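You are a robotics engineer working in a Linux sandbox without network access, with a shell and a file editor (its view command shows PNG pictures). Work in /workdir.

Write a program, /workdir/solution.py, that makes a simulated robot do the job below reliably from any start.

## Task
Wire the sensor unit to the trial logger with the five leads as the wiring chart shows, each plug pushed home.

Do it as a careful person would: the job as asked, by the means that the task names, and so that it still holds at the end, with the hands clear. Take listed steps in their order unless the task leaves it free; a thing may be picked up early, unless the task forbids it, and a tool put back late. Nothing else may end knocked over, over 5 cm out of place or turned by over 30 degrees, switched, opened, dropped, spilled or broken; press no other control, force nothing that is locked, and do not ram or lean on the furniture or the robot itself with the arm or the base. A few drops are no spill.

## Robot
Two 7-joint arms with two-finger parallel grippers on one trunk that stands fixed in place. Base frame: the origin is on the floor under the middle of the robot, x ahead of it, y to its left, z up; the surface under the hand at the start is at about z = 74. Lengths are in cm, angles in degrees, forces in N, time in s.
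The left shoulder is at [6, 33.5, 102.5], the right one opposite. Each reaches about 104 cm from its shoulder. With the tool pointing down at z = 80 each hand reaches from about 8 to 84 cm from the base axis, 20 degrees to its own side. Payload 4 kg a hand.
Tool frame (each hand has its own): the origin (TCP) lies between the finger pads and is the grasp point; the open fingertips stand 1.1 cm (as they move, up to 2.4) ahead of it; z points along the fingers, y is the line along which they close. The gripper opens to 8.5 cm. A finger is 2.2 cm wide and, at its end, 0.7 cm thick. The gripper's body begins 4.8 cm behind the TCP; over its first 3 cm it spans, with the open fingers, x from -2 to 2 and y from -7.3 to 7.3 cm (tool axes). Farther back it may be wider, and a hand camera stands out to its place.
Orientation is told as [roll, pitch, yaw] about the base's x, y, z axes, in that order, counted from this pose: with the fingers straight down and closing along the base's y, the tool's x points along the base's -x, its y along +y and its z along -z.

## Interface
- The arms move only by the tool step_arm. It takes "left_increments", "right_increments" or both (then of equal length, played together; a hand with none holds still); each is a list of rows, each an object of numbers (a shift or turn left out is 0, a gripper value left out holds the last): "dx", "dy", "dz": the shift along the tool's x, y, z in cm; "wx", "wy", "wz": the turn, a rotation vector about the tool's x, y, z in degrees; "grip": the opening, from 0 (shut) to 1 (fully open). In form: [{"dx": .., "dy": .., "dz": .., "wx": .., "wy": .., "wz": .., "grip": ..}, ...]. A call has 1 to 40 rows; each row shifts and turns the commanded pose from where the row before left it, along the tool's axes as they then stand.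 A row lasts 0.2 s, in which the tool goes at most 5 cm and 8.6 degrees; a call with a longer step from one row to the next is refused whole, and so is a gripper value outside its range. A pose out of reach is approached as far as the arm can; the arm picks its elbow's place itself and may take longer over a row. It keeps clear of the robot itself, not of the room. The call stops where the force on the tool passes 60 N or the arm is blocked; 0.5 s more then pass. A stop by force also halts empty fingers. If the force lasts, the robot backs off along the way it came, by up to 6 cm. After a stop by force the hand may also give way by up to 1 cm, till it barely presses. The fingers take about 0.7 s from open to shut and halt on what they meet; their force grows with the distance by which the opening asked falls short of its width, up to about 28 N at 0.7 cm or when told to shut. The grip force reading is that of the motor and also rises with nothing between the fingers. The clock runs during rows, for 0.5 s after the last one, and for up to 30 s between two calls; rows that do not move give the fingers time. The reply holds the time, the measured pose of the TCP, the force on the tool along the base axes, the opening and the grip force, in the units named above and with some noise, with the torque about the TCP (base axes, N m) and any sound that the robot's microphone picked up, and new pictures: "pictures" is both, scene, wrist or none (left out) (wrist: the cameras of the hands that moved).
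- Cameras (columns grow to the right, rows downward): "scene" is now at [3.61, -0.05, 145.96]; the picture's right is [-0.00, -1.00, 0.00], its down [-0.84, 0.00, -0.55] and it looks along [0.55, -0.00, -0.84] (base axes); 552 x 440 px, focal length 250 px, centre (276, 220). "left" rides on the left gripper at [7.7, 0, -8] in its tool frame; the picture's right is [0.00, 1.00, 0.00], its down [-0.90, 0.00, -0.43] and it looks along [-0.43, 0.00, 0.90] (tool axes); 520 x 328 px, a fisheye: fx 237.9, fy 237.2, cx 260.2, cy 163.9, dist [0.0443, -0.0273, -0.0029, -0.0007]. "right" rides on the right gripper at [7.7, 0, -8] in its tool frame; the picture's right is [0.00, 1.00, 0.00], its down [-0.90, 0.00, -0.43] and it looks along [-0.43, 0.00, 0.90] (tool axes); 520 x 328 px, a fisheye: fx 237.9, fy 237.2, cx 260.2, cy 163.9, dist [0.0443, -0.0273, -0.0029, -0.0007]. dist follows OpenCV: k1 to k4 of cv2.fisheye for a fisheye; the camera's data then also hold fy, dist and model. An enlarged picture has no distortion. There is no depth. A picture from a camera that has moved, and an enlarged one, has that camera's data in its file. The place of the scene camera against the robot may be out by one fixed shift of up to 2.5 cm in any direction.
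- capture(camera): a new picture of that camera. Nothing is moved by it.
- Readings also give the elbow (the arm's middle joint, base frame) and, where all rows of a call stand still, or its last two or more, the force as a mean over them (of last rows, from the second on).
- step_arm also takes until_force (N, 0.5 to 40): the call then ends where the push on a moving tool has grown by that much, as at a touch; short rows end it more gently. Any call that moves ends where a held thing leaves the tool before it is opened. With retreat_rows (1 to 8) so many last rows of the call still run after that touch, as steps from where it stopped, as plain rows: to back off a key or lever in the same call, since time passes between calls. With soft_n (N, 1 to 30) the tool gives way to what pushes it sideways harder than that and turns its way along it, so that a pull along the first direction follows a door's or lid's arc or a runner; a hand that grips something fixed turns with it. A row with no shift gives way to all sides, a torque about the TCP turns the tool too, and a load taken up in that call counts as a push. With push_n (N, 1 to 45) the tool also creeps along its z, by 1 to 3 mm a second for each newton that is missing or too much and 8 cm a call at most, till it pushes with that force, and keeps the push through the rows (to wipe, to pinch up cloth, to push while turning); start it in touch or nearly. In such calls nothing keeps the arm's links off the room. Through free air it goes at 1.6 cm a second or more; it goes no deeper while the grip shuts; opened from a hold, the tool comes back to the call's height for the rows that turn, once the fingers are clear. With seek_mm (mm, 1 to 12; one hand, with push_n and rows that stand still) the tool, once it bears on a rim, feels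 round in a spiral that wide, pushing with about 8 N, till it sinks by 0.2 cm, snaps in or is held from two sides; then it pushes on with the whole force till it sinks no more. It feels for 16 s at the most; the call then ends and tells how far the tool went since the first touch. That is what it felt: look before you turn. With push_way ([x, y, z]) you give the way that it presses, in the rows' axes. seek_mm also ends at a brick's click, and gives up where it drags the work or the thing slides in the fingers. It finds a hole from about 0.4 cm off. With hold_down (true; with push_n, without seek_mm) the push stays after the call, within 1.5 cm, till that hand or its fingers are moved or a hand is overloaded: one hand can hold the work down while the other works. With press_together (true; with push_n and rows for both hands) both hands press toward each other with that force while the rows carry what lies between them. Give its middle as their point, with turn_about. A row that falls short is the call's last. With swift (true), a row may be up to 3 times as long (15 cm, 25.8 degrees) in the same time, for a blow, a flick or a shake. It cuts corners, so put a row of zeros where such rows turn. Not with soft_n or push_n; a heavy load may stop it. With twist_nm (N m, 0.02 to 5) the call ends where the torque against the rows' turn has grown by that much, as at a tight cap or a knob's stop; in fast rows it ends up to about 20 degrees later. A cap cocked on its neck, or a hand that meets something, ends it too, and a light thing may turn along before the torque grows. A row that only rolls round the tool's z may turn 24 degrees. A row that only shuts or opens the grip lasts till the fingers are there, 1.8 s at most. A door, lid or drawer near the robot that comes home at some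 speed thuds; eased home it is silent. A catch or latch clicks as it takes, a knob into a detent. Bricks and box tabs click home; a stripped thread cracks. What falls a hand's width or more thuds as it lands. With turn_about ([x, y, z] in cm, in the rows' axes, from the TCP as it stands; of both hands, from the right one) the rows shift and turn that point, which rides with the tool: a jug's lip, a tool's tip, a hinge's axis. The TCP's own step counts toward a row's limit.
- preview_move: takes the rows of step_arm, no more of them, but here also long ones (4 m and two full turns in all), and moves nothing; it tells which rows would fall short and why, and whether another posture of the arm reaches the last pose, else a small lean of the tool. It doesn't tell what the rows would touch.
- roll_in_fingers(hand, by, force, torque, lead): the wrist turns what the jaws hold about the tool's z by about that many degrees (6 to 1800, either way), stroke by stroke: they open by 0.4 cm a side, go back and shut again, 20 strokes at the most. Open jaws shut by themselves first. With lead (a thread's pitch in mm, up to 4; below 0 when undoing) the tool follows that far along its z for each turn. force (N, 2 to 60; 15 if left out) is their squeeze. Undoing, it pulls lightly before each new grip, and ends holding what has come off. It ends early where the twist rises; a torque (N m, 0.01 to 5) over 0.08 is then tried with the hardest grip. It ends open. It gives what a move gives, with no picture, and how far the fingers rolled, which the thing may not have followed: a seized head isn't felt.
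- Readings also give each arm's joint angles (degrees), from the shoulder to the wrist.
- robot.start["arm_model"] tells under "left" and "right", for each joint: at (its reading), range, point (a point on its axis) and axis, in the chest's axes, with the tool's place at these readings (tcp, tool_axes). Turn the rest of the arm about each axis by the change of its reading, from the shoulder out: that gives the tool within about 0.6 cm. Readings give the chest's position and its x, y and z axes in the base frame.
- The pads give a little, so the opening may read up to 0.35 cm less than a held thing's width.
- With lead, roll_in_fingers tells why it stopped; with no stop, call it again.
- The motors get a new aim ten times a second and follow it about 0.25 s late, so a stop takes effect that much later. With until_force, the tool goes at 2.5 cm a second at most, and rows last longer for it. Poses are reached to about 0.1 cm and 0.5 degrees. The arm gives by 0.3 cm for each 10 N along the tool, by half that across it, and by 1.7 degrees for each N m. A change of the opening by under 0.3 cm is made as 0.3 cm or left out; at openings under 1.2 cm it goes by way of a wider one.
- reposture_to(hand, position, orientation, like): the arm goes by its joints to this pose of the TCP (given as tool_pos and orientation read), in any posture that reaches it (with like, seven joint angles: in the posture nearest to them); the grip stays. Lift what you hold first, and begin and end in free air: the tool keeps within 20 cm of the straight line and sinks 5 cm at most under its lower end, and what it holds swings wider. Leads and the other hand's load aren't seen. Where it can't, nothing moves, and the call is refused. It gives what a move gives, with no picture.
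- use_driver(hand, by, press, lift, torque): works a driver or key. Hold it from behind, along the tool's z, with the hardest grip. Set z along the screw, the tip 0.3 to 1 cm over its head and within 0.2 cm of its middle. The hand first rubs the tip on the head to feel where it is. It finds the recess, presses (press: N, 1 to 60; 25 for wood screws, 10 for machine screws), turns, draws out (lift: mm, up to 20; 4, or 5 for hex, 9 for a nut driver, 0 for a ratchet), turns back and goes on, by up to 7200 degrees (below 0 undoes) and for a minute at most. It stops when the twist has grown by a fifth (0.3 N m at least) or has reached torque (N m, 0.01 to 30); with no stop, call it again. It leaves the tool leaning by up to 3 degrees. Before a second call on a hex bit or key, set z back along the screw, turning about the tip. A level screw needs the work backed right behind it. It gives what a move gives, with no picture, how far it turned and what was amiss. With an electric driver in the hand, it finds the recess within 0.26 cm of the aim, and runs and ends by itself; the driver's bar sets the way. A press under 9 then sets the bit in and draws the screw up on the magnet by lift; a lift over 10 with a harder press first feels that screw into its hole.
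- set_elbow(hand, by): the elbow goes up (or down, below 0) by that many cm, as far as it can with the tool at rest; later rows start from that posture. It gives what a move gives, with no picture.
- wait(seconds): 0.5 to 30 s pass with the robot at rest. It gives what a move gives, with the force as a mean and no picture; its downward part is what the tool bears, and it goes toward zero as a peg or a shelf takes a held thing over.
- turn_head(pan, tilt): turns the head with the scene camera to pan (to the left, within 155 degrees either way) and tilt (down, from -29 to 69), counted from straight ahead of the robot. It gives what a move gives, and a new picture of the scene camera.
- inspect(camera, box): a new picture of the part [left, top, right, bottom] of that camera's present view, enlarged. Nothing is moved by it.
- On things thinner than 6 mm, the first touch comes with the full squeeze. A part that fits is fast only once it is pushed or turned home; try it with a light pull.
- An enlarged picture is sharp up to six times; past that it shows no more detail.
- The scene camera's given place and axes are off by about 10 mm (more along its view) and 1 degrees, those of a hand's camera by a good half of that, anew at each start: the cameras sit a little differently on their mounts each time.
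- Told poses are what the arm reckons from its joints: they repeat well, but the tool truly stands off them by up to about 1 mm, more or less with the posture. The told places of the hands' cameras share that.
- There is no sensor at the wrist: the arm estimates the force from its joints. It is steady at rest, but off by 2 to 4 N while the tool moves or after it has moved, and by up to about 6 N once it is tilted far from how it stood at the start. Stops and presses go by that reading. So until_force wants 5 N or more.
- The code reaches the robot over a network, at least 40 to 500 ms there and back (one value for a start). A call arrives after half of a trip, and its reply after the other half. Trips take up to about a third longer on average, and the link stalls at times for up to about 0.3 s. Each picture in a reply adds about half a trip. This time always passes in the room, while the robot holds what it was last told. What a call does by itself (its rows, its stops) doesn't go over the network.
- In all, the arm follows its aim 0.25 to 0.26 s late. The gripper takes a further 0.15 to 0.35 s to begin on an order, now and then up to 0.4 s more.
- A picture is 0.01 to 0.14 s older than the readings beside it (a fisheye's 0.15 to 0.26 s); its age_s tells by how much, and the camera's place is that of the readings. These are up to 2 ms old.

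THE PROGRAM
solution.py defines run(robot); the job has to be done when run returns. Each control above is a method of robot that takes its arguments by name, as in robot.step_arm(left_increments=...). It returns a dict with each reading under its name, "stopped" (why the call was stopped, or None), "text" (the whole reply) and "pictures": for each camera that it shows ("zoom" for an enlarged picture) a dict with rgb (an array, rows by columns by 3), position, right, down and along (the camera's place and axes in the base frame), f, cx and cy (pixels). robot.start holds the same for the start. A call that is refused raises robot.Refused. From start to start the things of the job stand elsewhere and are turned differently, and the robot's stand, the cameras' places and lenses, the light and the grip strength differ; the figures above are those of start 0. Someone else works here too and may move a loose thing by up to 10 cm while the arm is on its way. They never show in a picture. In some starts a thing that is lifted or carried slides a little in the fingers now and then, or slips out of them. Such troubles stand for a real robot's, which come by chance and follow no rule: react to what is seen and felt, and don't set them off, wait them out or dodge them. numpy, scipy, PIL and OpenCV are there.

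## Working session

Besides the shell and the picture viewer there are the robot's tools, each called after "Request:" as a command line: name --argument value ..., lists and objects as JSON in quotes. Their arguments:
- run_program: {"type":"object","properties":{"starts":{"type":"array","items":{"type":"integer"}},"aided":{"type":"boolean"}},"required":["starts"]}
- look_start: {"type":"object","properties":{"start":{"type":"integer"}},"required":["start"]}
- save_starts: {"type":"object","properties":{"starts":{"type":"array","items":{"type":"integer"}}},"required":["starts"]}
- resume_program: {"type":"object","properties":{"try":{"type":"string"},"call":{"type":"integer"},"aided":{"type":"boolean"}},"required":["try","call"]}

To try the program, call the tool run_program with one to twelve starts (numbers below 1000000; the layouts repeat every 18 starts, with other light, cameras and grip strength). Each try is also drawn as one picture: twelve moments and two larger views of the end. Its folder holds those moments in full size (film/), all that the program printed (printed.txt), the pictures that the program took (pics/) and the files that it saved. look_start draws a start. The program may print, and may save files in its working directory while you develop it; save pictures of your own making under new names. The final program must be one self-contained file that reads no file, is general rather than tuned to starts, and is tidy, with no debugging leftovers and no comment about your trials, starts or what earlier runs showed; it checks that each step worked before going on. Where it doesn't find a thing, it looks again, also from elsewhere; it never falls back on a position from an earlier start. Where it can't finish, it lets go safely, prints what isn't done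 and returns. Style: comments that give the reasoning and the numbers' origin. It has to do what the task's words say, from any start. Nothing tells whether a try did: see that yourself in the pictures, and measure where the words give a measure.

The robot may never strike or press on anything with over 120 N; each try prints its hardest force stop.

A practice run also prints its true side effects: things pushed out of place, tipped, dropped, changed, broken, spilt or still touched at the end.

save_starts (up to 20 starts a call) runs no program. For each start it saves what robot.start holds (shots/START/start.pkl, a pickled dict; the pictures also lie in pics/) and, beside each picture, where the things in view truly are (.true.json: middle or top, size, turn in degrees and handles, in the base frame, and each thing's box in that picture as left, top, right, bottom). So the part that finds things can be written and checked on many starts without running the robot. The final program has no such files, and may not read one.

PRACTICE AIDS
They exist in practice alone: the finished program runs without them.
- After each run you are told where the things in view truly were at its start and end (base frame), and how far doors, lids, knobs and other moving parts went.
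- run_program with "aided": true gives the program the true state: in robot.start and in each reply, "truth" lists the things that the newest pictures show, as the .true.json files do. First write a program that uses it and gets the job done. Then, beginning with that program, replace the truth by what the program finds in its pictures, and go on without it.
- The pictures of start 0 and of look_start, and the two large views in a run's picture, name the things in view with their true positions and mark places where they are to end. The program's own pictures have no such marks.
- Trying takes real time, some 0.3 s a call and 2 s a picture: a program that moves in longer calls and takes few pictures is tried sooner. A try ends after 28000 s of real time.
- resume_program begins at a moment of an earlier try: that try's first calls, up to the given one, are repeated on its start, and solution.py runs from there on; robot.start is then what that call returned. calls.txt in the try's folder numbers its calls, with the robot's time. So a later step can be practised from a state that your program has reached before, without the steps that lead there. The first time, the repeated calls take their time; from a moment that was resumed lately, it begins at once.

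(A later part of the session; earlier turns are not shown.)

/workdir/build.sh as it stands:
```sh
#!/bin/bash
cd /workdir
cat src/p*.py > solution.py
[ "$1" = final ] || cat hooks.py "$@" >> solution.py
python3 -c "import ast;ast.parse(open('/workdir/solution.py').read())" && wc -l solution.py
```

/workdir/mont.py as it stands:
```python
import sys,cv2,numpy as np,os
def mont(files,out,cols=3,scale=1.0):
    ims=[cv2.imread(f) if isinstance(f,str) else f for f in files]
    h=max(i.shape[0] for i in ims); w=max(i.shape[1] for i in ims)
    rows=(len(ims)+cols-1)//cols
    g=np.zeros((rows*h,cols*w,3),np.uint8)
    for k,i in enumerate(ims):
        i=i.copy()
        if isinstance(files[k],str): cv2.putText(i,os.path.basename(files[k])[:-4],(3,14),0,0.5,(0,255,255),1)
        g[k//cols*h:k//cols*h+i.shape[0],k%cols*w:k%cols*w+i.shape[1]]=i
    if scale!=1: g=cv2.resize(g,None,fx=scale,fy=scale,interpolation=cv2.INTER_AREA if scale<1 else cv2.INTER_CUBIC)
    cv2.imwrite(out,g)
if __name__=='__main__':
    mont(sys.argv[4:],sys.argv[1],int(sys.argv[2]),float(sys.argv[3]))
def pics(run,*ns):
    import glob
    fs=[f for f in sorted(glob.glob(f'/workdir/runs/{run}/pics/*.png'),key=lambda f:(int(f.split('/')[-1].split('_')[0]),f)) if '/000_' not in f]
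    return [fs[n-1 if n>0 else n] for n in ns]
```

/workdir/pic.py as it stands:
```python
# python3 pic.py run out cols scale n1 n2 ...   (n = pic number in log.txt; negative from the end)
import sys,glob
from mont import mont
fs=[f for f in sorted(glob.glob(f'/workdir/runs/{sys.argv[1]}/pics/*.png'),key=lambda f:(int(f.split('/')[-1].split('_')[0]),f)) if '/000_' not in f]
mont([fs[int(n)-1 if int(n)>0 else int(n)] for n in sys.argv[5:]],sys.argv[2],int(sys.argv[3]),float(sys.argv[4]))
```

```bash
cd /workdir && ./build.sh final && awk 'length > 120 {print FILENAME": "FNR": "length}' solution.py; python3 -m pyflakes solution.py 2>&1 | head; rm -rf keep/src_057; cp -r src keep/src_057; cp solution.py keep/final_057.py; cat src/p1_base.py src/p2_box.py
```

```text
1979 solution.py
python3.13: No module named pyflakes
"""Wires the sensor unit to the trial logger with five leads, as the wiring chart shows.

1. The head finds the two boxes by their rows of sockets. Each hand then looks at one box from
   several sides, which fixes both the sockets and the cameras' true places: a socket takes a
   pin from only 0.2 cm off, while the cameras' places are told to about 1 cm.
2. The chart is read by matching its words with the labels on the boxes.
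3. Plug by plug: a hand takes it off the table, turns it upright, measures how it sits in the
   fingers, feels it into its socket, pushes it home and checks that by sound and by its height.
   A plug that lies awkwardly is first laid anew, and a cord under a box is first freed.
4. After every step, whether it worked or not, the arms clear the view and the head looks anew.
   What is done next follows from that picture. At the end all plugs are measured once more.

Lengths are in cm, angles in degrees and forces in N. Costs have no unit and only rank choices.
"""
import copy
import itertools
from collections import Counter, namedtuple
from contextlib import suppress

import cv2
import numpy as np
from scipy.optimize import least_squares, linear_sum_assignment
from scipy.sparse import csr_matrix
from scipy.sparse.csgraph import dijkstra
from scipy.spatial.transform import Rotation

# ---------------------------------------------------------------------------
# The parts' sizes in cm, measured in enlarged hand-camera pictures.
# ---------------------------------------------------------------------------
TABLE_GUESS = 74.0                       # from the robot's data sheet; refined from the sockets
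BOX_HALF_LENGTH, BOX_HALF_WIDTH, BOX_HEIGHT = 11.0, 5.0, 4.8
PITCH, RING_RADIUS, HOLE_RADIUS = 4.0, 1.02, 0.4
BARREL_RADIUS, BARREL_LENGTH = 0.7, 3.2
PIN_RADIUS, PIN_LENGTH, TIP_RADIUS = 0.3, 3.0, 0.15
SLEEVE_RADIUS, SLEEVE_LENGTH = 0.4, 1.0   # the black cone between barrel and cord
CORD_RADIUS, CORD_LENGTH = 0.18, 43.0
COLOURS = ("red", "blue", "yellow", "green", "white")

UP = np.array([0.0, 0.0, 1.0])
SIDE = {"left": 1, "right": -1}


class Trouble(Exception):
    """A step did not work; the caller looks again and tries anew."""


# ---------------------------------------------------------------------------
# Geometry
# ---------------------------------------------------------------------------
def unit(v):
    v = np.asarray(v, float)
    return v / np.maximum(np.linalg.norm(v, axis=-1, keepdims=True), 1e-9)


def wrap(degrees):
    return (degrees + 180.0) % 360.0 - 180.0


def heading(azimuth, elevation=0.0):
    """Unit vector(s) at that angle from the base's x axis and above the horizontal."""
    a, e = np.broadcast_arrays(np.radians(azimuth), np.radians(elevation))
    return np.stack([np.cos(a) * np.cos(e), np.sin(a) * np.cos(e), np.sin(e)], -1)


def azimuth_of(v):
    return float(np.degrees(np.arctan2(v[1], v[0])))


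def elevation_of(v):
    return float(np.degrees(np.arctan2(v[2], np.hypot(v[0], v[1]))))


def distance_to_segment(points, a, b):
    t = np.clip((points - a) @ (b - a) / max((b - a) @ (b - a), 1e-9), 0, 1)
    return np.linalg.norm(points - a - t[..., None] * (b - a), axis=-1)


# ---------------------------------------------------------------------------
# Pictures
# ---------------------------------------------------------------------------
class Picture:
    """A picture with its camera model. `mount` (3 shifts in cm, 3 turns in degrees, in the
    camera's own axes) corrects the told place of the camera."""

    def __init__(self, data, mount):
        self.rgb = np.asarray(data["rgb"], np.float32)
        self.focal = np.array([data["f"], data.get("fy", data["f"])])
        self.centre = np.array([data["cx"], data["cy"]]) - 0.5   # told from the pixels' corner
        self.fisheye = data.get("dist")
        self.told = np.asarray(data["position"], float), unit([data["right"], data["down"], data["along"]])
        self.position, self.axes = self.corrected(mount)

    def corrected(self, mount):
        position, axes = self.told
        return position + mount[:3] @ axes, Rotation.from_rotvec(mount[3:], degrees=True).as_matrix() @ axes

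    def remounted(self, mount):
        other = copy.copy(self)
        other.position, other.axes = self.corrected(mount)
        return other

    def project(self, points):
        c = (np.asarray(points) - self.position) @ self.axes.T
        if self.fisheye is None:
            return self.centre + self.focal * c[..., :2] / np.maximum(c[..., 2:], 1e-3)
        r = np.maximum(np.linalg.norm(c[..., :2], axis=-1, keepdims=True), 1e-9)
        t = np.minimum(np.arctan2(r, c[..., 2:]), 1.4)
        bent = t * (1 + sum(k * t ** (2 * i + 2) for i, k in enumerate(self.fisheye)))
        return self.centre + self.focal * c[..., :2] * bent / r

    def rays(self, pixels):
        """Directions through the pixels of an enlarged picture."""
        return unit((pixels - self.centre) / self.focal @ self.axes[:2] + self.axes[2])

    def inside(self, pixels, margin=1.0):
        size = np.array(self.rgb.shape[1::-1])
        return np.all((pixels >= margin) & (pixels <= size - 1 - margin), -1)

    def sample(self, pixels, image=None):
        """Colours at an array of pixels of shape (rows, columns, 2)."""
        return cv2.remap(self.rgb if image is None else image, pixels.astype(np.float32), None,
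                         cv2.INTER_LINEAR, borderMode=cv2.BORDER_REPLICATE)


class Plan:
    """A level grid at some height, on which pictures are redrawn true to scale. Its columns
    run along `yaw` and its rows a quarter turn to the right of that, as seen from above."""

    def __init__(self, middle, yaw, half_size, step):
        self.step, self.yaw = step, yaw
        self.directions = np.array([heading(yaw), heading(yaw - 90)])
        self.half = np.round(np.array(half_size) / step).astype(int)
        self.middle = np.array(middle, float)
        columns, rows = (np.arange(-n, n + 1) for n in self.half)
        self.points = self.place(np.stack(np.meshgrid(columns, rows), -1) + self.half)

    def place(self, cells):
        return self.middle + (np.asarray(cells) - self.half) * self.step @ self.directions

    def cell(self, points):
        return (np.asarray(points) - self.middle) @ self.directions.T / self.step + self.half

    def draw(self, pictures):
        """The colours on the grid, and where any of the pictures shows it."""
        rgb = np.zeros(self.points.shape, np.float32)
        seen = np.zeros(self.points.shape[:2], bool)
        for picture in pictures:
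            pixels = picture.project(self.points)
            new = picture.inside(pixels) & ~seen
            rgb[new] = picture.sample(pixels)[new]
            seen |= new
        return rgb, seen


def blur(image, sigma):
    return cv2.GaussianBlur(image, (0, 0), sigma)


def peak_offset(before, at, after):
    """Where the top of a parabola through three samples lies, from the middle one."""
    return np.clip(0.5 * (before - after) / np.minimum(before - 2 * at + after, -1e-9), -0.5, 0.5)


def evolve(merit, spread, members=240, generations=45):
    """The best parameters within about `spread` of zero, by differential evolution."""
    random = np.random.default_rng(0)
    flock = random.normal(size=(members, len(spread))) * spread * np.linspace(0, 1.3, members)[:, None] ** 0.5
    scores = merit(flock)
    for _ in range(generations):
        a, b, c = flock[random.integers(members, size=(3, members))]
        leaders = flock[np.argsort(-scores)[random.integers(members // 4, size=members)]]
        trials = np.where(random.random(flock.shape) < 0.6, (a + leaders) / 2 + 0.6 * (b - c), flock)
        new = merit(trials)
        flock[new > scores] = trials[new > scores]
        scores = np.maximum(scores, new)
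    return flock[scores.argmax()]


def edge_strength(picture, pixels, normals, reach, paler):
    """How sharply the colour changes along each normal, up to `reach` pixels either way."""
    line = pixels[:, None] + np.arange(-reach - 1, reach + 2)[:, None] * normals[:, None]
    beside = (normals[:, ::-1] * [1, -1])[:, None]
    profile = sum(picture.sample(line + k * beside) for k in (-1.5, -0.5, 0.5, 1.5)) / 4   # quiets the grain
    change = (profile[:, :-2] - profile[:, 2:]) / np.sqrt(profile[:, 1:-1].mean(2, keepdims=True) + 20)
    strength = np.maximum(change[..., 1:].mean(2) * 1.7, 0) if paler else np.linalg.norm(change, axis=2)
    return cv2.GaussianBlur(strength.astype(np.float32), (5, 1), 0.9) * picture.inside(line[:, 1:-1])


def fit_outline(pictures, outline, spread, paler=False):
    """Fits a model's outline to the edges in the pictures.

    outline(parameters, eye) gives points on the outline and its direction at each; `paler`
    says that its left side is the paler one. The parameters lie within about `spread` of zero.
    Returns them and, for each picture, which of the outline's points lie on an edge.
    """
    spread = np.asarray(spread, float)
    x = np.zeros(len(spread))                      # in units of the spread
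    for width in (1.0, 0.4, 0.12):
        views, slopes = [], []
        for picture in pictures:
            points, directions = outline(x * spread, picture.position)
            pixels = picture.project(points)
            normals = unit(picture.project(points + 0.01 * directions) - pixels)[:, ::-1] * [-1, 1]
            views.append((picture, pixels, normals))
            # How far each point moves across its edge as each parameter changes.
            moved = [picture.project(outline((x + d) * spread, picture.position)[0]) for d in 1e-3 * np.eye(len(x))]
            slopes.append(np.stack([((m - pixels) * normals).sum(1) / 1e-3 for m in moved], 1))
        slope = np.vstack(slopes)
        reach = int(np.clip(2.5 * width * np.linalg.norm(slope, axis=1).max(), 6, 90))
        strength = np.vstack([edge_strength(*view, reach, paler) for view in views])
        rows = np.arange(len(strength))
        # Strong edges count little more than weak ones, or print behind would outweigh the outline.
        edges = np.zeros_like(strength)
        inner = strength[:, 1:-1]
        edges[:, 1:-1] = np.tanh(inner / 2) * ((inner >= strength[:, :-2]) & (inner > strength[:, 2:]) & (inner > 0.4))
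        tolerance = max(1.2, reach / 22)
        offsets = np.arange(2 * reach + 1)
        nearness = np.exp(-0.5 * ((offsets[:, None] - offsets) / tolerance) ** 2)
        merit = (edges[:, :, None] * nearness).max(1)

        def score(steps):
            at = np.clip(np.round(steps @ slope.T).astype(int) + reach, 0, 2 * reach)
            return merit[rows, at].sum(1) - 0.5 * ((x + steps) ** 2).sum(1)

        step = evolve(score, np.full(len(x), width))
        # Polish: least squares on the nearest edges, with those that do not fit weighted down.
        for tolerance in (2.5, 2.0, 1.5, 1.5):
            expected = slope @ step + reach
            nearest = (np.exp(-0.5 * ((offsets - expected[:, None]) / tolerance) ** 2) * edges).argmax(1)
            nearest = np.clip(nearest, 1, 2 * reach - 1)
            error = nearest + peak_offset(*(strength[rows, nearest + k] for k in (-1, 0, 1))) - expected
            weight = edges[rows, nearest] * np.maximum(0, 1 - (error / (2 * tolerance)) ** 2) ** 2
            normal = slope.T @ (slope * weight[:, None]) + np.eye(len(x))
            step = step + np.linalg.solve(normal, slope.T @ (weight * error) - x - step)
        x = x + step
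    return x * spread, (weight > 0.1).reshape(len(pictures), -1)


# ---------------------------------------------------------------------------
# The two boxes
# ---------------------------------------------------------------------------
PRINT_STEP = 0.15        # cm a cell; the lettering's strokes are about this wide


class Box:
    """`middle` is the middle socket's mouth; `yaw` points along the row of sockets, to the
    right as one reads the labels. The labels are on the side that faces the robot."""

    def __init__(self, middle, yaw, print_=None):
        self.middle, self.yaw, self.print = np.array(middle, float), float(yaw), print_

    def moved(self, middle, yaw):
        return Box(middle, yaw, self.print)

    def learn_print(self, pictures):
        self.print = print_of(*self.top_plan(PRINT_STEP, -0.4).draw(pictures), PRINT_STEP)

    def point(self, right, back=0.0, up=0.0):
        right, back, up = (np.asarray(v, float)[..., None] for v in (right, back, up))
        return self.middle + right * heading(self.yaw) + back * heading(self.yaw + 90) + up * UP

    def local(self, points):
        return (points - self.middle) @ np.array([heading(self.yaw), heading(self.yaw + 90), UP]).T

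    def socket(self, index):
        return self.point((np.asarray(index) - 2) * PITCH)

    def corners(self, margin=0.0):
        signs = np.array(list(itertools.product((-1, 1), (-1, 1), (0, -1))))
        return self.point(*(signs * [BOX_HALF_LENGTH + margin, BOX_HALF_WIDTH + margin, BOX_HEIGHT]).T)

    def distance(self, points):
        """From the box's surface; below zero inside it."""
        d = (np.abs(self.local(points) + [0, 0, BOX_HEIGHT / 2])
             - [BOX_HALF_LENGTH, BOX_HALF_WIDTH, BOX_HEIGHT / 2])
        return np.linalg.norm(np.maximum(d, 0), axis=-1) + np.minimum(d.max(-1), 0)

    def top_plan(self, step, margin=0.0):
        return Plan(self.middle, self.yaw, (BOX_HALF_LENGTH + margin, BOX_HALF_WIDTH + margin), step)


def paleness(rgb):
    """High on the white rings and print, low on both the red and the dark top."""
    return rgb[..., 1:].min(-1)


def ring_response(rgb, step):
    """How much each cell of a plan looks like a socket: a pale ring, dark inside and all round."""
    pale = np.log(paleness(rgb) + 15)
    n = int(1.6 / step)
    x, y = np.meshgrid(*[np.arange(-n, n + 1) * step] * 2)
    r, quarter = np.hypot(x, y), (np.arctan2(y, x) + np.pi / 4) // (np.pi / 2) % 4

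    def mean(mask):
        return cv2.filter2D(pale, -1, (mask / mask.sum()).astype(np.float32))

    ring = (r > HOLE_RADIUS + 0.1) & (r < RING_RADIUS - 0.1)
    around = (r > RING_RADIUS + 0.15) & (r < 1.6)
    rims = np.min([mean(ring & (quarter == k)) - mean(around & (quarter == k)) for k in range(4)], 0)
    return np.maximum(np.minimum(rims, 2 * (mean(ring) - mean(r < HOLE_RADIUS - 0.1))), 0)


def is_free(picture, socket):
    """A free socket responds with 0.45 or more, one that a barrel covers with under 0.25."""
    plan = Plan(socket, 0, (2.2, 2.2), 0.1)
    response = ring_response(plan.draw([picture])[0], plan.step)
    return response[np.linalg.norm(plan.points - socket, axis=2) < 0.4].max() > 0.4


def find_rows(picture, plan):
    """The two best rows of five free sockets on a plan, as (score, box, whether it is red)."""
    rgb, seen = plan.draw([picture])
    response = cv2.dilate(ring_response(rgb, plan.step) * seen, np.ones((3, 3), np.uint8))
    best, best_yaw = np.zeros_like(response), np.zeros_like(response)
    for yaw in np.arange(-150.0, -29.0, 1.5):       # the labels face the robot, within 60 degrees
        stride = plan.directions @ heading(yaw) * PITCH / plan.step
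        five = [cv2.warpAffine(response, np.c_[np.eye(2), k * stride], response.shape[::-1]) for k in range(-2, 3)]
        total = 0.5 * (np.mean(five, 0) + np.min(five, 0))
        best_yaw[total > best] = yaw
        best = np.maximum(best, total)
    best, rows = blur(best, 1.0), []
    for _ in range(2):
        row, column = np.unravel_index(best.argmax(), best.shape)
        box = Box(plan.place((column, row)), float(best_yaw[row, column]))
        top = box.distance(plan.points) < 0.1
        red, green, _ = np.median(rgb[top], 0)
        rows.append((float(best[row, column]), box, bool(red > 1.6 * green)))
        best[box.distance(plan.points) < 4] = 0
    return rows


def fit_ring(picture, near, angles):
    """The middle of a socket that is known to about 0.2 cm in this picture, from its ring's rim at
    those angles. Also gives the share of the rim that was seen."""
    def ring(x, _):
        return near + [x[0], x[1], 0] + (RING_RADIUS + x[2]) * heading(angles), heading(angles + 90)

    x, found = fit_outline([picture], ring, [0.25, 0.25, 0.06], paler=True)
    return near + [x[0], x[1], 0], found.mean()


def sight_rings(picture, box):
    """The middles of the sockets whose rings show, as (socket index, pixel) pairs."""
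    sightings = []
    for index in range(5):
        near = box.socket(index)
        if picture.inside(picture.project(near + RING_RADIUS * heading([0, 90, 180, 270])), 4).all():
            middle, seen = fit_ring(picture, near, np.arange(0, 360, 12))
            if seen > 0.75:
                sightings.append((index, picture.project(middle)))
    return sightings


def print_of(rgb, seen, step):
    """The rings and lettering on a plan, without the shading."""
    pale = np.log(paleness(rgb) + 15)
    return (blur(pale, 0.15 / step) - blur(pale, 0.9 / step)) * cv2.erode(seen.astype(np.float32), np.ones((7, 7)))


def track_box(pictures, box, shift, turn):
    """Where the box's top matches its remembered print best, within `shift` cm and `turn` degrees
    of where it was. The print still shows when plugs fill the sockets. Gives (box, match)."""
    step = PRINT_STEP
    plan = box.top_plan(step, shift + BOX_HALF_LENGTH * np.sin(np.radians(turn)) + 0.5)
    image = print_of(*plan.draw(pictures), step)
    angles = np.arange(-turn, turn + 0.1, 1.5)
    turns = [cv2.getRotationMatrix2D(tuple(map(float, plan.half)), -angle, 1) for angle in angles]
    # A fine chequer is laid over the picture, or a blank patch would match anything.
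    chequer = np.float32(np.indices(image.shape).sum(0) % 2 - 0.5) * 0.4 * box.print.std()
    match = np.array([cv2.matchTemplate(cv2.warpAffine(image, m, image.shape[::-1]) + chequer, box.print,
                                        cv2.TM_CCOEFF_NORMED) for m in turns])
    inner = match[1:-1, 1:-1, 1:-1]
    best = np.array(np.unravel_index(inner.argmax(), inner.shape)) + 1
    offset = [peak_offset(*(match[tuple(best + k * d)] for k in (-1, 0, 1))) for d in np.eye(3, dtype=int)]
    cell = (best + offset)[:0:-1] + np.array(box.print.shape[::-1]) // 2
    middle = plan.place(cv2.invertAffineTransform(turns[best[0]]) @ [*cell, 1])
    return box.moved(middle, box.yaw + angles[best[0]] + 1.5 * offset[0]), float(inner.max())


def follow_box(pictures, box):
    """Finds the box again. Someone may have moved it by 10 cm, but as plugs and cords hide more
    and more of its print, another place has to match clearly better than the old one."""
    near, match = track_box(pictures, box, 1.5, 4.5)
    far, far_match = track_box(pictures, box, 13, 36)
    return track_box(pictures, far, 1, 4.5) if far_match > match + 0.1 else (near, match)
```

Request:
run_program --starts '[510000,510002,510009,511027,511028,511029,512038,512039,512040,513051,513052,513054]'

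```text
start 510000: the program ran to its end; ended at 869 s after 529 calls; force stops 0; side effects: none; picture: runs/057_start510000/film.png
truly, at the start (base frame, cm): red lead middle [44.9, -5.0, 74.3]; red plug middle [45.5, 19.7, 74.7], turned 0.0 degrees; red plug middle [43.1, -29.7, 74.7], turned 178.0 degrees; blue lead middle [56.0, -2.2, 74.3]; blue plug middle [55.2, 22.7, 74.7], turned -179.0 degrees; blue plug middle [56.9, -27.1, 74.7], turned 2.0 degrees; yellow lead middle [36.8, 6.0, 74.3]; yellow plug middle [37.2, 30.9, 74.7], turned 179.0 degrees; yellow plug middle [36.5, -18.9, 74.7], turned 0.0 degrees; green lead middle [61.6, 15.5, 74.3]; green plug middle [65.0, 40.2, 74.7], turned 169.0 degrees; green plug middle [58.1, -9.2, 74.7], turned -6.0 degrees; white lead middle [45.3, 6.2, 74.3]; white plug middle [41.3, 30.8, 74.7], turned -173.0 degrees; white plug middle [48.3, -18.5, 74.7], turned 1.0 degrees; sensor unit middle [65.1, 18.2, 76.5], turned -90.0 degrees
truly, at the end (base frame, cm): red lead middle [66.1, 11.8, 84.0]; red plug middle [65.0, 26.3, 79.4], turned -22.0 degrees; red plug middle [67.1, -2.9, 79.4], turned -177.0 degrees; blue lead middle [67.6, 8.6, 83.7]; blue plug middle [64.9, 22.3, 79.4], turned -99.0 degrees; blue plug middle [67.0, 1.1, 79.4], turned 179.0 degrees; yellow lead middle [70.9, 3.5, 88.6]; yellow plug middle [64.8, 18.3, 79.4], turned -9.0 degrees; yellow plug middle [67.3, -10.9, 79.4], turned 174.0 degrees; green lead middle [69.7, 0.1, 89.8]; green plug middle [64.7, 14.3, 79.4], turned 1.0 degrees; green plug middle [67.4, -14.9, 79.4], turned 179.0 degrees; white lead middle [72.6, 2.0, 88.9]; white plug middle [64.6, 10.3, 79.4], turned -8.0 degrees; white plug middle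 [67.2, -6.9, 79.4], turned 177.0 degrees

start 510002: the program ran to its end; ended at 892 s after 503 calls; force stops 0; side effects: none; picture: runs/057_start510002/film.png
truly, at the start (base frame, cm): red lead middle [46.1, -6.6, 74.3]; red plug middle [42.3, 18.0, 74.7], turned 1.0 degrees; red plug middle [49.2, -31.4, 74.7], turned -173.0 degrees; blue lead middle [58.1, -1.5, 74.2]; blue plug middle [54.6, 23.2, 74.7], turned -172.0 degrees; blue plug middle [61.8, -26.1, 75.0], turned 53.0 degrees; yellow lead middle [31.9, 2.7, 74.3]; yellow plug middle [31.2, 27.6, 74.7], turned -179.0 degrees; yellow plug middle [32.6, -22.2, 74.7], turned 2.0 degrees; green lead middle [50.3, 14.2, 74.3]; green plug middle [48.3, 39.0, 74.7], turned -176.0 degrees; green plug middle [52.4, -10.7, 74.7], turned 5.0 degrees; white lead middle [43.5, 13.9, 74.3]; white plug middle [43.5, 38.8, 74.7], turned 180.0 degrees; white plug middle [43.5, -11.0, 74.7], turned 0.0 degrees; sensor unit middle [62.7, 16.4, 76.4], turned -89.0 degrees
truly, at the end (base frame, cm): red lead middle [68.0, 9.5, 87.6]; red plug middle [62.6, 24.4, 79.4], turned 11.0 degrees; red plug middle [62.9, -5.5, 79.4], turned 169.0 degrees; blue lead middle [64.8, 6.2, 83.1]; blue plug middle [62.7, 20.4, 79.4], turned -135.0 degrees; blue plug middle [63.0, -1.5, 79.4], turned 172.0 degrees; yellow lead middle [67.9, 0.6, 87.2]; yellow plug middle [62.7, 16.4, 79.4], turned -9.0 degrees; yellow plug middle [62.6, -13.5, 79.4], turned 137.0 degrees; green lead middle [65.9, -0.3, 87.4]; green plug middle [62.8, 12.4, 79.4], turned -2.0 degrees; green plug middle [62.4, -17.5, 79.4], turned -104.0 degrees; white lead middle [69.1, 2.7, 86.1]; white plug middle [62.7, -9.5, 79.4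], turned -103.0 degrees

start 510009: the program ran to its end; ended at 904 s after 531 calls; force stops 0; side effects: none; picture: runs/057_start510009/film.png
truly, at the start (base frame, cm): red lead middle [43.4, -16.3, 74.3]; red plug middle [42.8, 8.5, 74.7], turned -179.0 degrees; red plug middle [44.0, -41.2, 74.7], turned 2.0 degrees; blue lead middle [59.0, -14.7, 74.3]; blue plug middle [53.8, 9.7, 74.7], turned 13.0 degrees; blue plug middle [63.9, -39.1, 74.7], turned -170.0 degrees; yellow lead middle [29.9, -5.7, 74.3]; yellow plug middle [30.3, 19.2, 74.7], turned 179.0 degrees; yellow plug middle [29.5, -30.6, 74.7], turned 1.0 degrees; green lead middle [39.5, -14.8, 74.3]; green plug middle [40.7, 10.1, 74.7], turned 174.0 degrees; green plug middle [39.4, -39.7, 74.7], turned 0.0 degrees; white lead middle [37.0, 0.4, 74.3]; white plug middle [37.3, 25.2, 74.7], turned 177.0 degrees; white plug middle [30.3, -23.1, 74.8], turned 20.0 degrees; sensor unit middle [62.8, 6.9, 76.4], turned -89.0 degrees
truly, at the end (base frame, cm): red lead middle [64.6, -0.6, 89.6]; red plug middle [62.7, 14.9, 79.4], turned -85.0 degrees; red plug middle [59.2, -14.4, 79.4], turned -171.0 degrees; blue lead middle [60.2, -3.7, 82.6]; blue plug middle [62.8, 10.9, 79.4], turned 151.0 degrees; blue plug middle [59.0, -10.4, 79.4], turned 176.0 degrees; yellow lead middle [66.1, -8.8, 88.5]; yellow plug middle [62.8, 6.9, 79.4], turned 2.0 degrees; yellow plug middle [59.6, -22.3, 79.4], turned 155.0 degrees; green lead middle [64.9, -10.7, 89.5]; green plug middle [62.9, 2.9, 79.4], turned 27.0 degrees; green plug middle [59.8, -26.3, 79.4], turned -173.0 degrees; white lead middle [67.9, -12.6, 87.5]; white plug middle [63.0, -1.1, 79.4], turned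 -4.0 degrees; white plug middle [59.4, -18.4, 79.4], turned 117.0 degrees

start 511027: the program ran to its end; ended at 826 s after 463 calls; force stops 0; side effects: none; picture: runs/057_start511027/film.png
truly, at the start (base frame, cm): red lead middle [36.2, 3.3, 74.3]; red plug middle [35.2, 28.2, 74.7], turned -178.0 degrees; red plug middle [37.2, -21.6, 74.7], turned 3.0 degrees; blue lead middle [48.5, 14.7, 74.3]; blue plug middle [48.5, 39.6, 74.8], turned 15.0 degrees; blue plug middle [48.1, -10.2, 74.7], turned 179.0 degrees; yellow lead middle [25.7, 12.3, 74.3]; yellow plug middle [24.8, 37.1, 74.7], turned -178.0 degrees; yellow plug middle [26.7, -12.6, 74.7], turned 3.0 degrees; green lead middle [45.7, 1.6, 74.3]; green plug middle [41.9, 26.2, 74.7], turned -172.0 degrees; green plug middle [49.6, -23.0, 74.7], turned 9.0 degrees; white lead middle [31.6, 4.1, 74.3]; white plug middle [30.3, 28.9, 74.7], turned -177.0 degrees; white plug middle [33.0, -20.8, 74.7], turned 4.0 degrees; trial logger middle [57.7, -2.9, 76.4], turned -85.0 degrees
truly, at the end (base frame, cm): red lead middle [59.5, 17.4, 88.8]; red plug middle [53.5, 30.1, 79.4], turned 55.0 degrees; red plug middle [57.4, 1.1, 79.4], turned -173.0 degrees; blue lead middle [55.9, 20.1, 85.9]; blue plug middle [54.1, 26.2, 79.4], turned 15.0 degrees; blue plug middle [57.1, 5.1, 79.4], turned -169.0 degrees; yellow lead middle [61.9, 7.8, 87.5]; yellow plug middle [54.6, 22.2, 79.4], turned 18.0 degrees; yellow plug middle [58.1, -6.9, 79.4], turned 176.0 degrees; green lead middle [60.9, 3.5, 89.3]; green plug middle [55.1, 18.2, 79.4], turned 2.0 degrees; green plug middle [58.4, -10.9, 79.4], turned 138.0 degrees; white lead middle [62.6, 9.4, 88.2]; white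 plug middle [55.6, 14.2, 79.4], turned 51.0 degrees; white plug middle [57.7, -2.9, 79.4], turned -173.0 degrees; sensor unit middle [54.6, 22.2, 76.4], turned -83.0 degrees

start 511028: the program ran to its end; ended at 918 s after 515 calls; force stops 0; side effects: none; picture: runs/057_start511028/film.png
truly, at the start (base frame, cm): red lead middle [46.1, -6.6, 74.3]; red plug middle [42.3, 18.0, 74.7], turned 1.0 degrees; red plug middle [49.2, -31.4, 74.7], turned -173.0 degrees; blue lead middle [58.1, -1.5, 74.2]; blue plug middle [54.6, 23.2, 74.7], turned -172.0 degrees; blue plug middle [61.8, -26.1, 75.0], turned 53.0 degrees; yellow lead middle [31.9, 2.7, 74.3]; yellow plug middle [31.2, 27.6, 74.7], turned -179.0 degrees; yellow plug middle [32.7, -22.2, 74.7], turned 2.0 degrees; green lead middle [50.3, 14.2, 74.3]; green plug middle [48.3, 39.0, 74.7], turned -176.0 degrees; green plug middle [52.4, -10.6, 74.7], turned 5.0 degrees; white lead middle [43.5, 13.9, 74.3]; white plug middle [43.5, 38.8, 74.7], turned 180.0 degrees; white plug middle [43.5, -10.9, 74.7], turned 0.0 degrees; trial logger middle [62.7, -9.5, 76.5], turned -92.0 degrees
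truly, at the end (base frame, cm): red lead middle [67.9, 9.4, 87.7]; red plug middle [62.6, 24.4, 79.4], turned 13.0 degrees; red plug middle [62.9, -5.5, 79.4], turned 171.0 degrees; blue lead middle [64.9, 6.6, 84.3]; blue plug middle [62.7, 20.4, 79.4], turned -89.0 degrees; blue plug middle [63.0, -1.5, 79.4], turned 177.0 degrees; yellow lead middle [67.8, 0.5, 87.4]; yellow plug middle [62.7, 16.4, 79.4], turned -8.0 degrees; yellow plug middle [62.6, -13.5, 79.4], turned 132.0 degrees; green lead middle [63.1, 0.2, 83.1]; green plug middle [62.8, 12.4, 79.4], turned -2.0 degrees; green plug middle [62.4, -17.5, 79.4], turned -107.0 degrees; white lead middle [69.2, 2.7, 86.2]; white plug middle [62.9, 8.4, 79.4], turned -4.0 degrees; white plug middle [62.7, -9.5, 79.4], turned -104.0 degrees

start 511029: the program ran to its end; ended at 756 s after 446 calls; force stops 0; side effects: none; picture: runs/057_start511029/film.png
truly, at the start (base frame, cm): red lead middle [45.7, -0.6, 74.3]; red plug middle [38.9, 22.9, 74.7], turned 22.0 degrees; red plug middle [46.2, -25.3, 74.7], turned 176.0 degrees; blue lead middle [50.6, 10.9, 74.3]; blue plug middle [51.9, 35.8, 74.7], turned 177.0 degrees; blue plug middle [49.4, -14.0, 74.7], turned -2.0 degrees; yellow lead middle [32.4, 19.6, 74.4]; yellow plug middle [40.2, 42.8, 74.7], turned -16.0 degrees; yellow plug middle [31.2, -3.9, 74.7], turned -166.0 degrees; green lead middle [44.0, 11.5, 74.4]; green plug middle [44.9, 36.1, 74.7], turned 2.0 degrees; green plug middle [43.3, -13.2, 74.7], turned 179.0 degrees; white lead middle [35.0, 14.5, 74.3]; white plug middle [34.7, 39.3, 74.7], turned -10.0 degrees; white plug middle [35.7, -10.4, 74.7], turned 180.0 degrees; sensor unit middle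 [60.6, 21.3, 76.4], turned -91.0 degrees
truly, at the end (base frame, cm): red lead middle [61.5, 14.9, 84.6]; red plug middle [60.8, 29.3, 79.4], turned -22.0 degrees; red plug middle [60.3, -0.3, 79.4], turned 171.0 degrees; blue lead middle [65.7, 11.7, 88.1]; blue plug middle [60.7, 25.3, 79.4], turned 59.0 degrees; blue plug middle [60.9, 3.6, 79.4], turned 163.0 degrees; yellow lead middle [64.1, 5.8, 89.0]; yellow plug middle [60.6, 21.3, 79.4], turned 28.0 degrees; yellow plug middle [58.9, -8.2, 79.4], turned 106.0 degrees; green lead middle [63.2, 3.2, 89.2]; green plug middle [60.5, 17.3, 79.4], turned 6.0 degrees; green plug middle [58.2, -12.2, 79.4], turned 145.0 degrees; white lead middle [67.1, 2.9, 86.8]; white plug middle [60.4, 13.3, 79.4], turned -3.0 degrees; white plug middle [59.6, -4.3, 79.4], turned 144.0 degrees

start 512038: the program ran to its end; ended at 839 s after 414 calls; force stops 0; side effects: none; picture: runs/057_start512038/film.png
truly, at the start (base frame, cm): red lead middle [53.6, -12.0, 74.4]; red plug middle [46.9, 11.8, 74.7], turned 12.0 degrees; red plug middle [57.1, -36.6, 74.7], turned -175.0 degrees; blue lead middle [51.1, -10.1, 74.3]; blue plug middle [57.2, 13.6, 74.7], turned 169.0 degrees; blue plug middle [47.8, -33.9, 74.7], turned 8.0 degrees; yellow lead middle [36.0, -10.8, 74.3]; yellow plug middle [34.5, 14.1, 74.7], turned -177.0 degrees; yellow plug middle [37.6, -35.6, 74.7], turned 4.0 degrees; green lead middle [50.0, 2.2, 74.5]; green plug middle [54.3, 26.3, 74.7], turned -5.0 degrees; green plug middle [51.4, -21.4, 74.7], turned -148.0 degrees; white lead middle [44.2, 5.8, 74.3]; white plug middle [44.1, 30.7, 74.7], turned 180.0 degrees; white plug middle [44.3, -19.1, 74.7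], turned 1.0 degrees; trial logger middle [68.2, -13.0, 76.4], turned -94.0 degrees
truly, at the end (base frame, cm): red lead middle [75.3, 4.9, 87.8]; red plug middle [71.4, 20.1, 79.4], turned -46.0 degrees; red plug middle [68.4, -9.0, 79.4], turned 166.0 degrees; blue lead middle [75.9, 3.6, 88.1]; blue plug middle [70.3, 16.3, 79.4], turned -12.0 degrees; blue plug middle [68.7, -5.0, 79.4], turned 113.0 degrees; yellow lead middle [74.1, -2.1, 87.4]; yellow plug middle [69.2, 12.4, 79.4], turned 18.0 degrees; yellow plug middle [67.9, -17.0, 79.4], turned -175.0 degrees; green lead middle [72.8, -6.9, 87.9]; green plug middle [68.1, 8.6, 79.4], turned 2.0 degrees; green plug middle [67.7, -21.0, 79.4], turned 135.0 degrees; white lead middle [74.9, -3.1, 86.7]; white plug middle [67.0, 4.7, 79.4], turned -24.0 degrees; white plug middle [68.2, -13.0, 79.4], turned 170.0 degrees

start 512039: the program ran to its end; ended at 882 s after 465 calls; force stops 0; side effects: none; picture: runs/057_start512039/film.png
truly, at the start (base frame, cm): red lead middle [42.1, -5.2, 74.3]; red plug middle [36.1, 18.6, 74.7], turned -167.0 degrees; red plug middle [41.4, -29.6, 74.7], turned -14.0 degrees; blue lead middle [47.0, 9.8, 74.3]; blue plug middle [46.5, 34.7, 74.7], turned -179.0 degrees; blue plug middle [47.6, -15.1, 74.7], turned 2.0 degrees; yellow lead middle [30.8, 8.3, 74.3]; yellow plug middle [35.6, 32.2, 74.7], turned 177.0 degrees; yellow plug middle [25.3, -15.5, 74.7], turned -4.0 degrees; green lead middle [41.1, 3.5, 74.4]; green plug middle [39.8, 26.7, 74.7], turned 26.0 degrees; green plug middle [38.1, -20.6, 74.7], turned -176.0 degrees; white lead middle [29.7, 6.7, 74.4]; white plug middle [30.6, 31.0, 74.7], turned 158.0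 degrees; white plug middle [29.4, -17.9, 74.7], turned -13.0 degrees; sensor unit middle [55.6, 17.6, 76.4], turned -97.0 degrees
truly, at the end (base frame, cm): red lead middle [56.8, 10.9, 85.4]; red plug middle [56.5, 25.6, 79.4], turned -54.0 degrees; red plug middle [56.1, -2.8, 79.4], turned -174.0 degrees; blue lead middle [61.4, 13.3, 89.7]; blue plug middle [56.1, 21.6, 79.4], turned 38.0 degrees; blue plug middle [55.8, 1.1, 79.4], turned -179.0 degrees; yellow lead middle [61.4, 2.5, 88.0]; yellow plug middle [55.6, 17.7, 79.4], turned 12.0 degrees; yellow plug middle [56.8, -10.8, 79.4], turned 120.0 degrees; green lead middle [61.1, -0.9, 88.6]; green plug middle [55.1, 13.7, 79.4], turned -5.0 degrees; green plug middle [57.1, -14.8, 79.4], turned 151.0 degrees; white lead middle [62.8, 2.4, 87.3]; white plug middle [54.6, 9.7, 79.4], turned -18.0 degrees; white plug middle [56.5, -6.8, 79.4], turned -131.0 degrees

start 512040: the program ran to its end; ended at 766 s after 452 calls; force stops 0; side effects: none; picture: runs/057_start512040/film.png
truly, at the start (base frame, cm): red lead middle [35.5, 10.5, 74.3]; red plug middle [37.0, 35.4, 74.7], turned 174.0 degrees; red plug middle [34.9, -14.4, 74.7], turned -1.0 degrees; blue lead middle [44.9, 18.6, 74.3]; blue plug middle [45.2, 43.5, 74.7], turned 179.0 degrees; blue plug middle [44.7, -6.3, 74.7], turned 0.0 degrees; yellow lead middle [33.3, 24.6, 74.3]; yellow plug middle [38.2, 49.0, 74.7], turned 168.0 degrees; yellow plug middle [28.5, 0.2, 74.7], turned -11.0 degrees; green lead middle [41.0, 9.6, 74.3]; green plug middle [42.5, 34.4, 74.7], turned 176.0 degrees; green plug middle [39.6, -15.3, 74.7], turned -3.0 degrees; white lead middle [28.4, 13.6, 74.3]; white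 plug middle [30.3, 38.4, 74.7], turned 175.0 degrees; white plug middle [26.6, -11.2, 74.7], turned -4.0 degrees; trial logger middle [56.5, 1.7, 76.4], turned -106.0 degrees
truly, at the end (base frame, cm): red lead middle [62.8, 20.5, 87.4]; red plug middle [57.3, 34.7, 79.4], turned 10.0 degrees; red plug middle [57.6, 5.6, 79.4], turned 162.0 degrees; blue lead middle [58.9, 16.2, 85.7]; blue plug middle [56.9, 30.7, 79.4], turned -10.0 degrees; blue plug middle [58.7, 9.4, 79.4], turned 111.0 degrees; yellow lead middle [61.4, 11.0, 86.7]; yellow plug middle [56.6, 26.7, 79.4], turned 27.0 degrees; yellow plug middle [55.4, -2.1, 79.4], turned 99.0 degrees; green lead middle [58.9, 9.5, 89.5]; green plug middle [56.3, 22.7, 79.4], turned 27.0 degrees; green plug middle [54.3, -6.0, 79.4], turned 169.0 degrees; white lead middle [63.6, 8.3, 86.0]; white plug middle [56.0, 18.7, 79.4], turned 6.0 degrees; white plug middle [56.5, 1.7, 79.4], turned 119.0 degrees; sensor unit middle [56.6, 26.7, 76.4], turned -94.0 degrees

start 513051: the program ran to its end; ended at 828 s after 502 calls; force stops 0; side effects: none; picture: runs/057_start513051/film.png
truly, at the start (base frame, cm): red lead middle [43.4, -16.3, 74.3]; red plug middle [42.8, 8.5, 74.7], turned -179.0 degrees; red plug middle [44.0, -41.2, 74.7], turned 2.0 degrees; blue lead middle [59.0, -14.7, 74.3]; blue plug middle [53.8, 9.7, 74.7], turned 13.0 degrees; blue plug middle [63.9, -39.1, 74.7], turned -170.0 degrees; yellow lead middle [29.9, -5.7, 74.3]; yellow plug middle [30.3, 19.2, 74.7], turned 179.0 degrees; yellow plug middle [29.5, -30.6, 74.7], turned 1.0 degrees; green lead middle [39.5, -14.8, 74.3]; green plug middle [40.7, 10.1, 74.7], turned 174.0 degrees; green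 plug middle [39.4, -39.7, 74.7], turned 0.0 degrees; white lead middle [37.0, 0.4, 74.3]; white plug middle [37.3, 25.2, 74.7], turned 177.0 degrees; white plug middle [30.3, -23.1, 74.8], turned 20.0 degrees; sensor unit middle [62.8, 6.9, 76.4], turned -89.0 degrees
truly, at the end (base frame, cm): red lead middle [64.6, -0.6, 89.6]; red plug middle [62.6, 14.9, 79.4], turned -77.0 degrees; red plug middle [59.2, -14.3, 79.4], turned 179.0 degrees; blue lead middle [60.2, -3.6, 82.6]; blue plug middle [62.7, 10.9, 79.4], turned 168.0 degrees; blue plug middle [59.0, -10.3, 79.4], turned -179.0 degrees; yellow lead middle [66.1, -8.8, 88.4]; yellow plug middle [62.8, 6.9, 79.4], turned -5.0 degrees; yellow plug middle [59.6, -22.3, 79.4], turned 154.0 degrees; green lead middle [65.0, -10.7, 89.4]; green plug middle [62.9, 2.9, 79.4], turned 29.0 degrees; green plug middle [59.8, -26.3, 79.4], turned -178.0 degrees; white lead middle [68.2, -11.9, 87.8]; white plug middle [63.0, -1.1, 79.4], turned 7.0 degrees; white plug middle [59.4, -18.3, 79.4], turned 168.0 degrees

start 513052: the program ran to its end; ended at 733 s after 442 calls; force stops 0; side effects: none; picture: runs/057_start513052/film.png
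truly, at the start (base frame, cm): red lead middle [46.7, -4.5, 74.3]; red plug middle [44.2, 20.3, 74.7], turned -175.0 degrees; red plug middle [49.3, -29.2, 74.7], turned 6.0 degrees; blue lead middle [55.6, 5.4, 74.3]; blue plug middle [56.7, 30.3, 74.7], turned 177.0 degrees; blue plug middle [54.6, -19.5, 74.7], turned -2.0 degrees; yellow lead middle [34.2, 7.3, 74.3]; yellow plug middle [34.4, 32.2, 74.7], turned 179.0 degrees; yellow plug middle [34.0, -17.6, 74.7], turned 0.0 degrees; green lead middle [50.4, 6.5, 74.3]; green plug middle [50.8, 31.4, 74.7], turned 179.0 degrees; green plug middle [50.1, -18.4, 74.7], turned 0.0 degrees; white lead middle [38.7, -0.1, 74.3]; white plug middle [39.7, 24.8, 74.7], turned 177.0 degrees; white plug middle [37.8, -25.0, 74.7], turned -2.0 degrees; sensor unit middle [65.7, 17.1, 76.4], turned -85.0 degrees
truly, at the end (base frame, cm): red lead middle [69.7, 11.0, 88.2]; red plug middle [65.1, 25.1, 79.4], turned 32.0 degrees; red plug middle [64.7, -4.7, 79.4], turned -163.0 degrees; blue lead middle [66.1, 5.5, 86.3]; blue plug middle [65.4, 21.1, 79.4], turned 0.0 degrees; blue plug middle [63.8, -0.8, 79.4], turned 148.0 degrees; yellow lead middle [71.4, 1.6, 87.6]; yellow plug middle [65.7, 17.1, 79.4], turned -6.0 degrees; yellow plug middle [66.4, -12.5, 79.4], turned -174.0 degrees; green lead middle [66.7, -1.8, 84.1]; green plug middle [66.0, 13.1, 79.4], turned -1.0 degrees; green plug middle [67.3, -16.4, 79.4], turned 179.0 degrees; white lead middle [72.4, 3.2, 88.2]; white plug middle [66.3, 9.2, 79.4], turned 49.0 degrees; white plug middle [65.6, -8.6, 79.4], turned -172.0 degrees

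start 513054: the program ran to its end; ended at 782 s after 473 calls; force stops 0; side effects: none; picture: runs/057_start513054/film.png
truly, at the start (base frame, cm): red lead middle [47.8, -4.7, 74.3]; red plug middle [54.2, 19.1, 74.7], turned 151.0 degrees; red plug middle [45.8, -29.5, 74.7], turned -3.0 degrees; blue lead middle [55.8, -4.4, 74.3]; blue plug middle [60.9, 19.9, 74.7], turned 169.0 degrees; blue plug middle [51.1, -28.8, 74.7], turned -11.0 degrees; yellow lead middle [46.7, 15.3, 74.3]; yellow plug middle [51.2, 39.6, 74.7], turned 169.0 degrees; yellow plug middle [42.9, -9.2, 74.7], turned -8.0 degrees; green lead middle [56.7, 8.0, 74.4]; green plug middle [55.6, 32.9, 74.7], turned -177.0 degrees; green plug middle [59.3, -16.7, 74.7], turned 8.0 degrees; white lead middle [48.0, 6.0, 74.5]; white plug middle [46.9, 30.4, 74.7], turned -175.0 degrees; white plug middle [44.1, -18.3, 74.7], turned -10.0 degrees; sensor unit middle [71.6, 17.1, 76.4], turned -92.0 degrees
truly, at the end (base frame, cm): red lead middle [75.8, 11.3, 89.3]; red plug middle [71.9, 25.1, 79.4], turned 29.0 degrees; red plug middle [71.8, -4.0, 79.4], turned 171.0 degrees; blue lead middle [74.4, 7.5, 83.3]; blue plug middle [71.8, 21.1, 79.4], turned 8.0 degrees; blue plug middle [72.7, -0.1, 79.4], turned 106.0 degrees; yellow lead middle [76.0, 1.4, 87.9]; yellow plug middle [71.6, 17.1, 79.4], turned -9.0 degrees; yellow plug middle [69.9, -11.7, 79.4], turned 141.0 degrees; green lead middle [73.9, 0.0, 89.4]; green plug middle [71.5, 13.1, 79.4], turned 38.0 degrees; green plug middle [68.9, -15.6, 79.4], turned 176.0 degrees; white lead middle [78.2, -1.0, 87.8]; white plug middle [71.4, 9.1, 79.4], turned 8.0 degrees; white plug middle [70.8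, -7.9, 79.4], turned 140.0 degrees
```

```bash
cd /workdir && for f in runs/057_*/printed.txt; do if [ -s $f ]; then echo $f; cat $f; fi; done; grep -il "thud\|crack" runs/057_*/calls.txt; python3 pic.py 057_start510002 v/a.png 2 1.2 -2 -1; ls runs/057_start510002/film | tail -4; python3 -c "print([s%18 for s in [510000, 510002, 510009, 511027, 511028, 511029, 512038, 512039, 512040, 513051, 513052, 513054]])"
```

```text
08_490s.png
09_673s.png
10_793s.png
11_892s.png
[6, 8, 15, 7, 8, 9, 10, 11, 12, 15, 16, 0]
```

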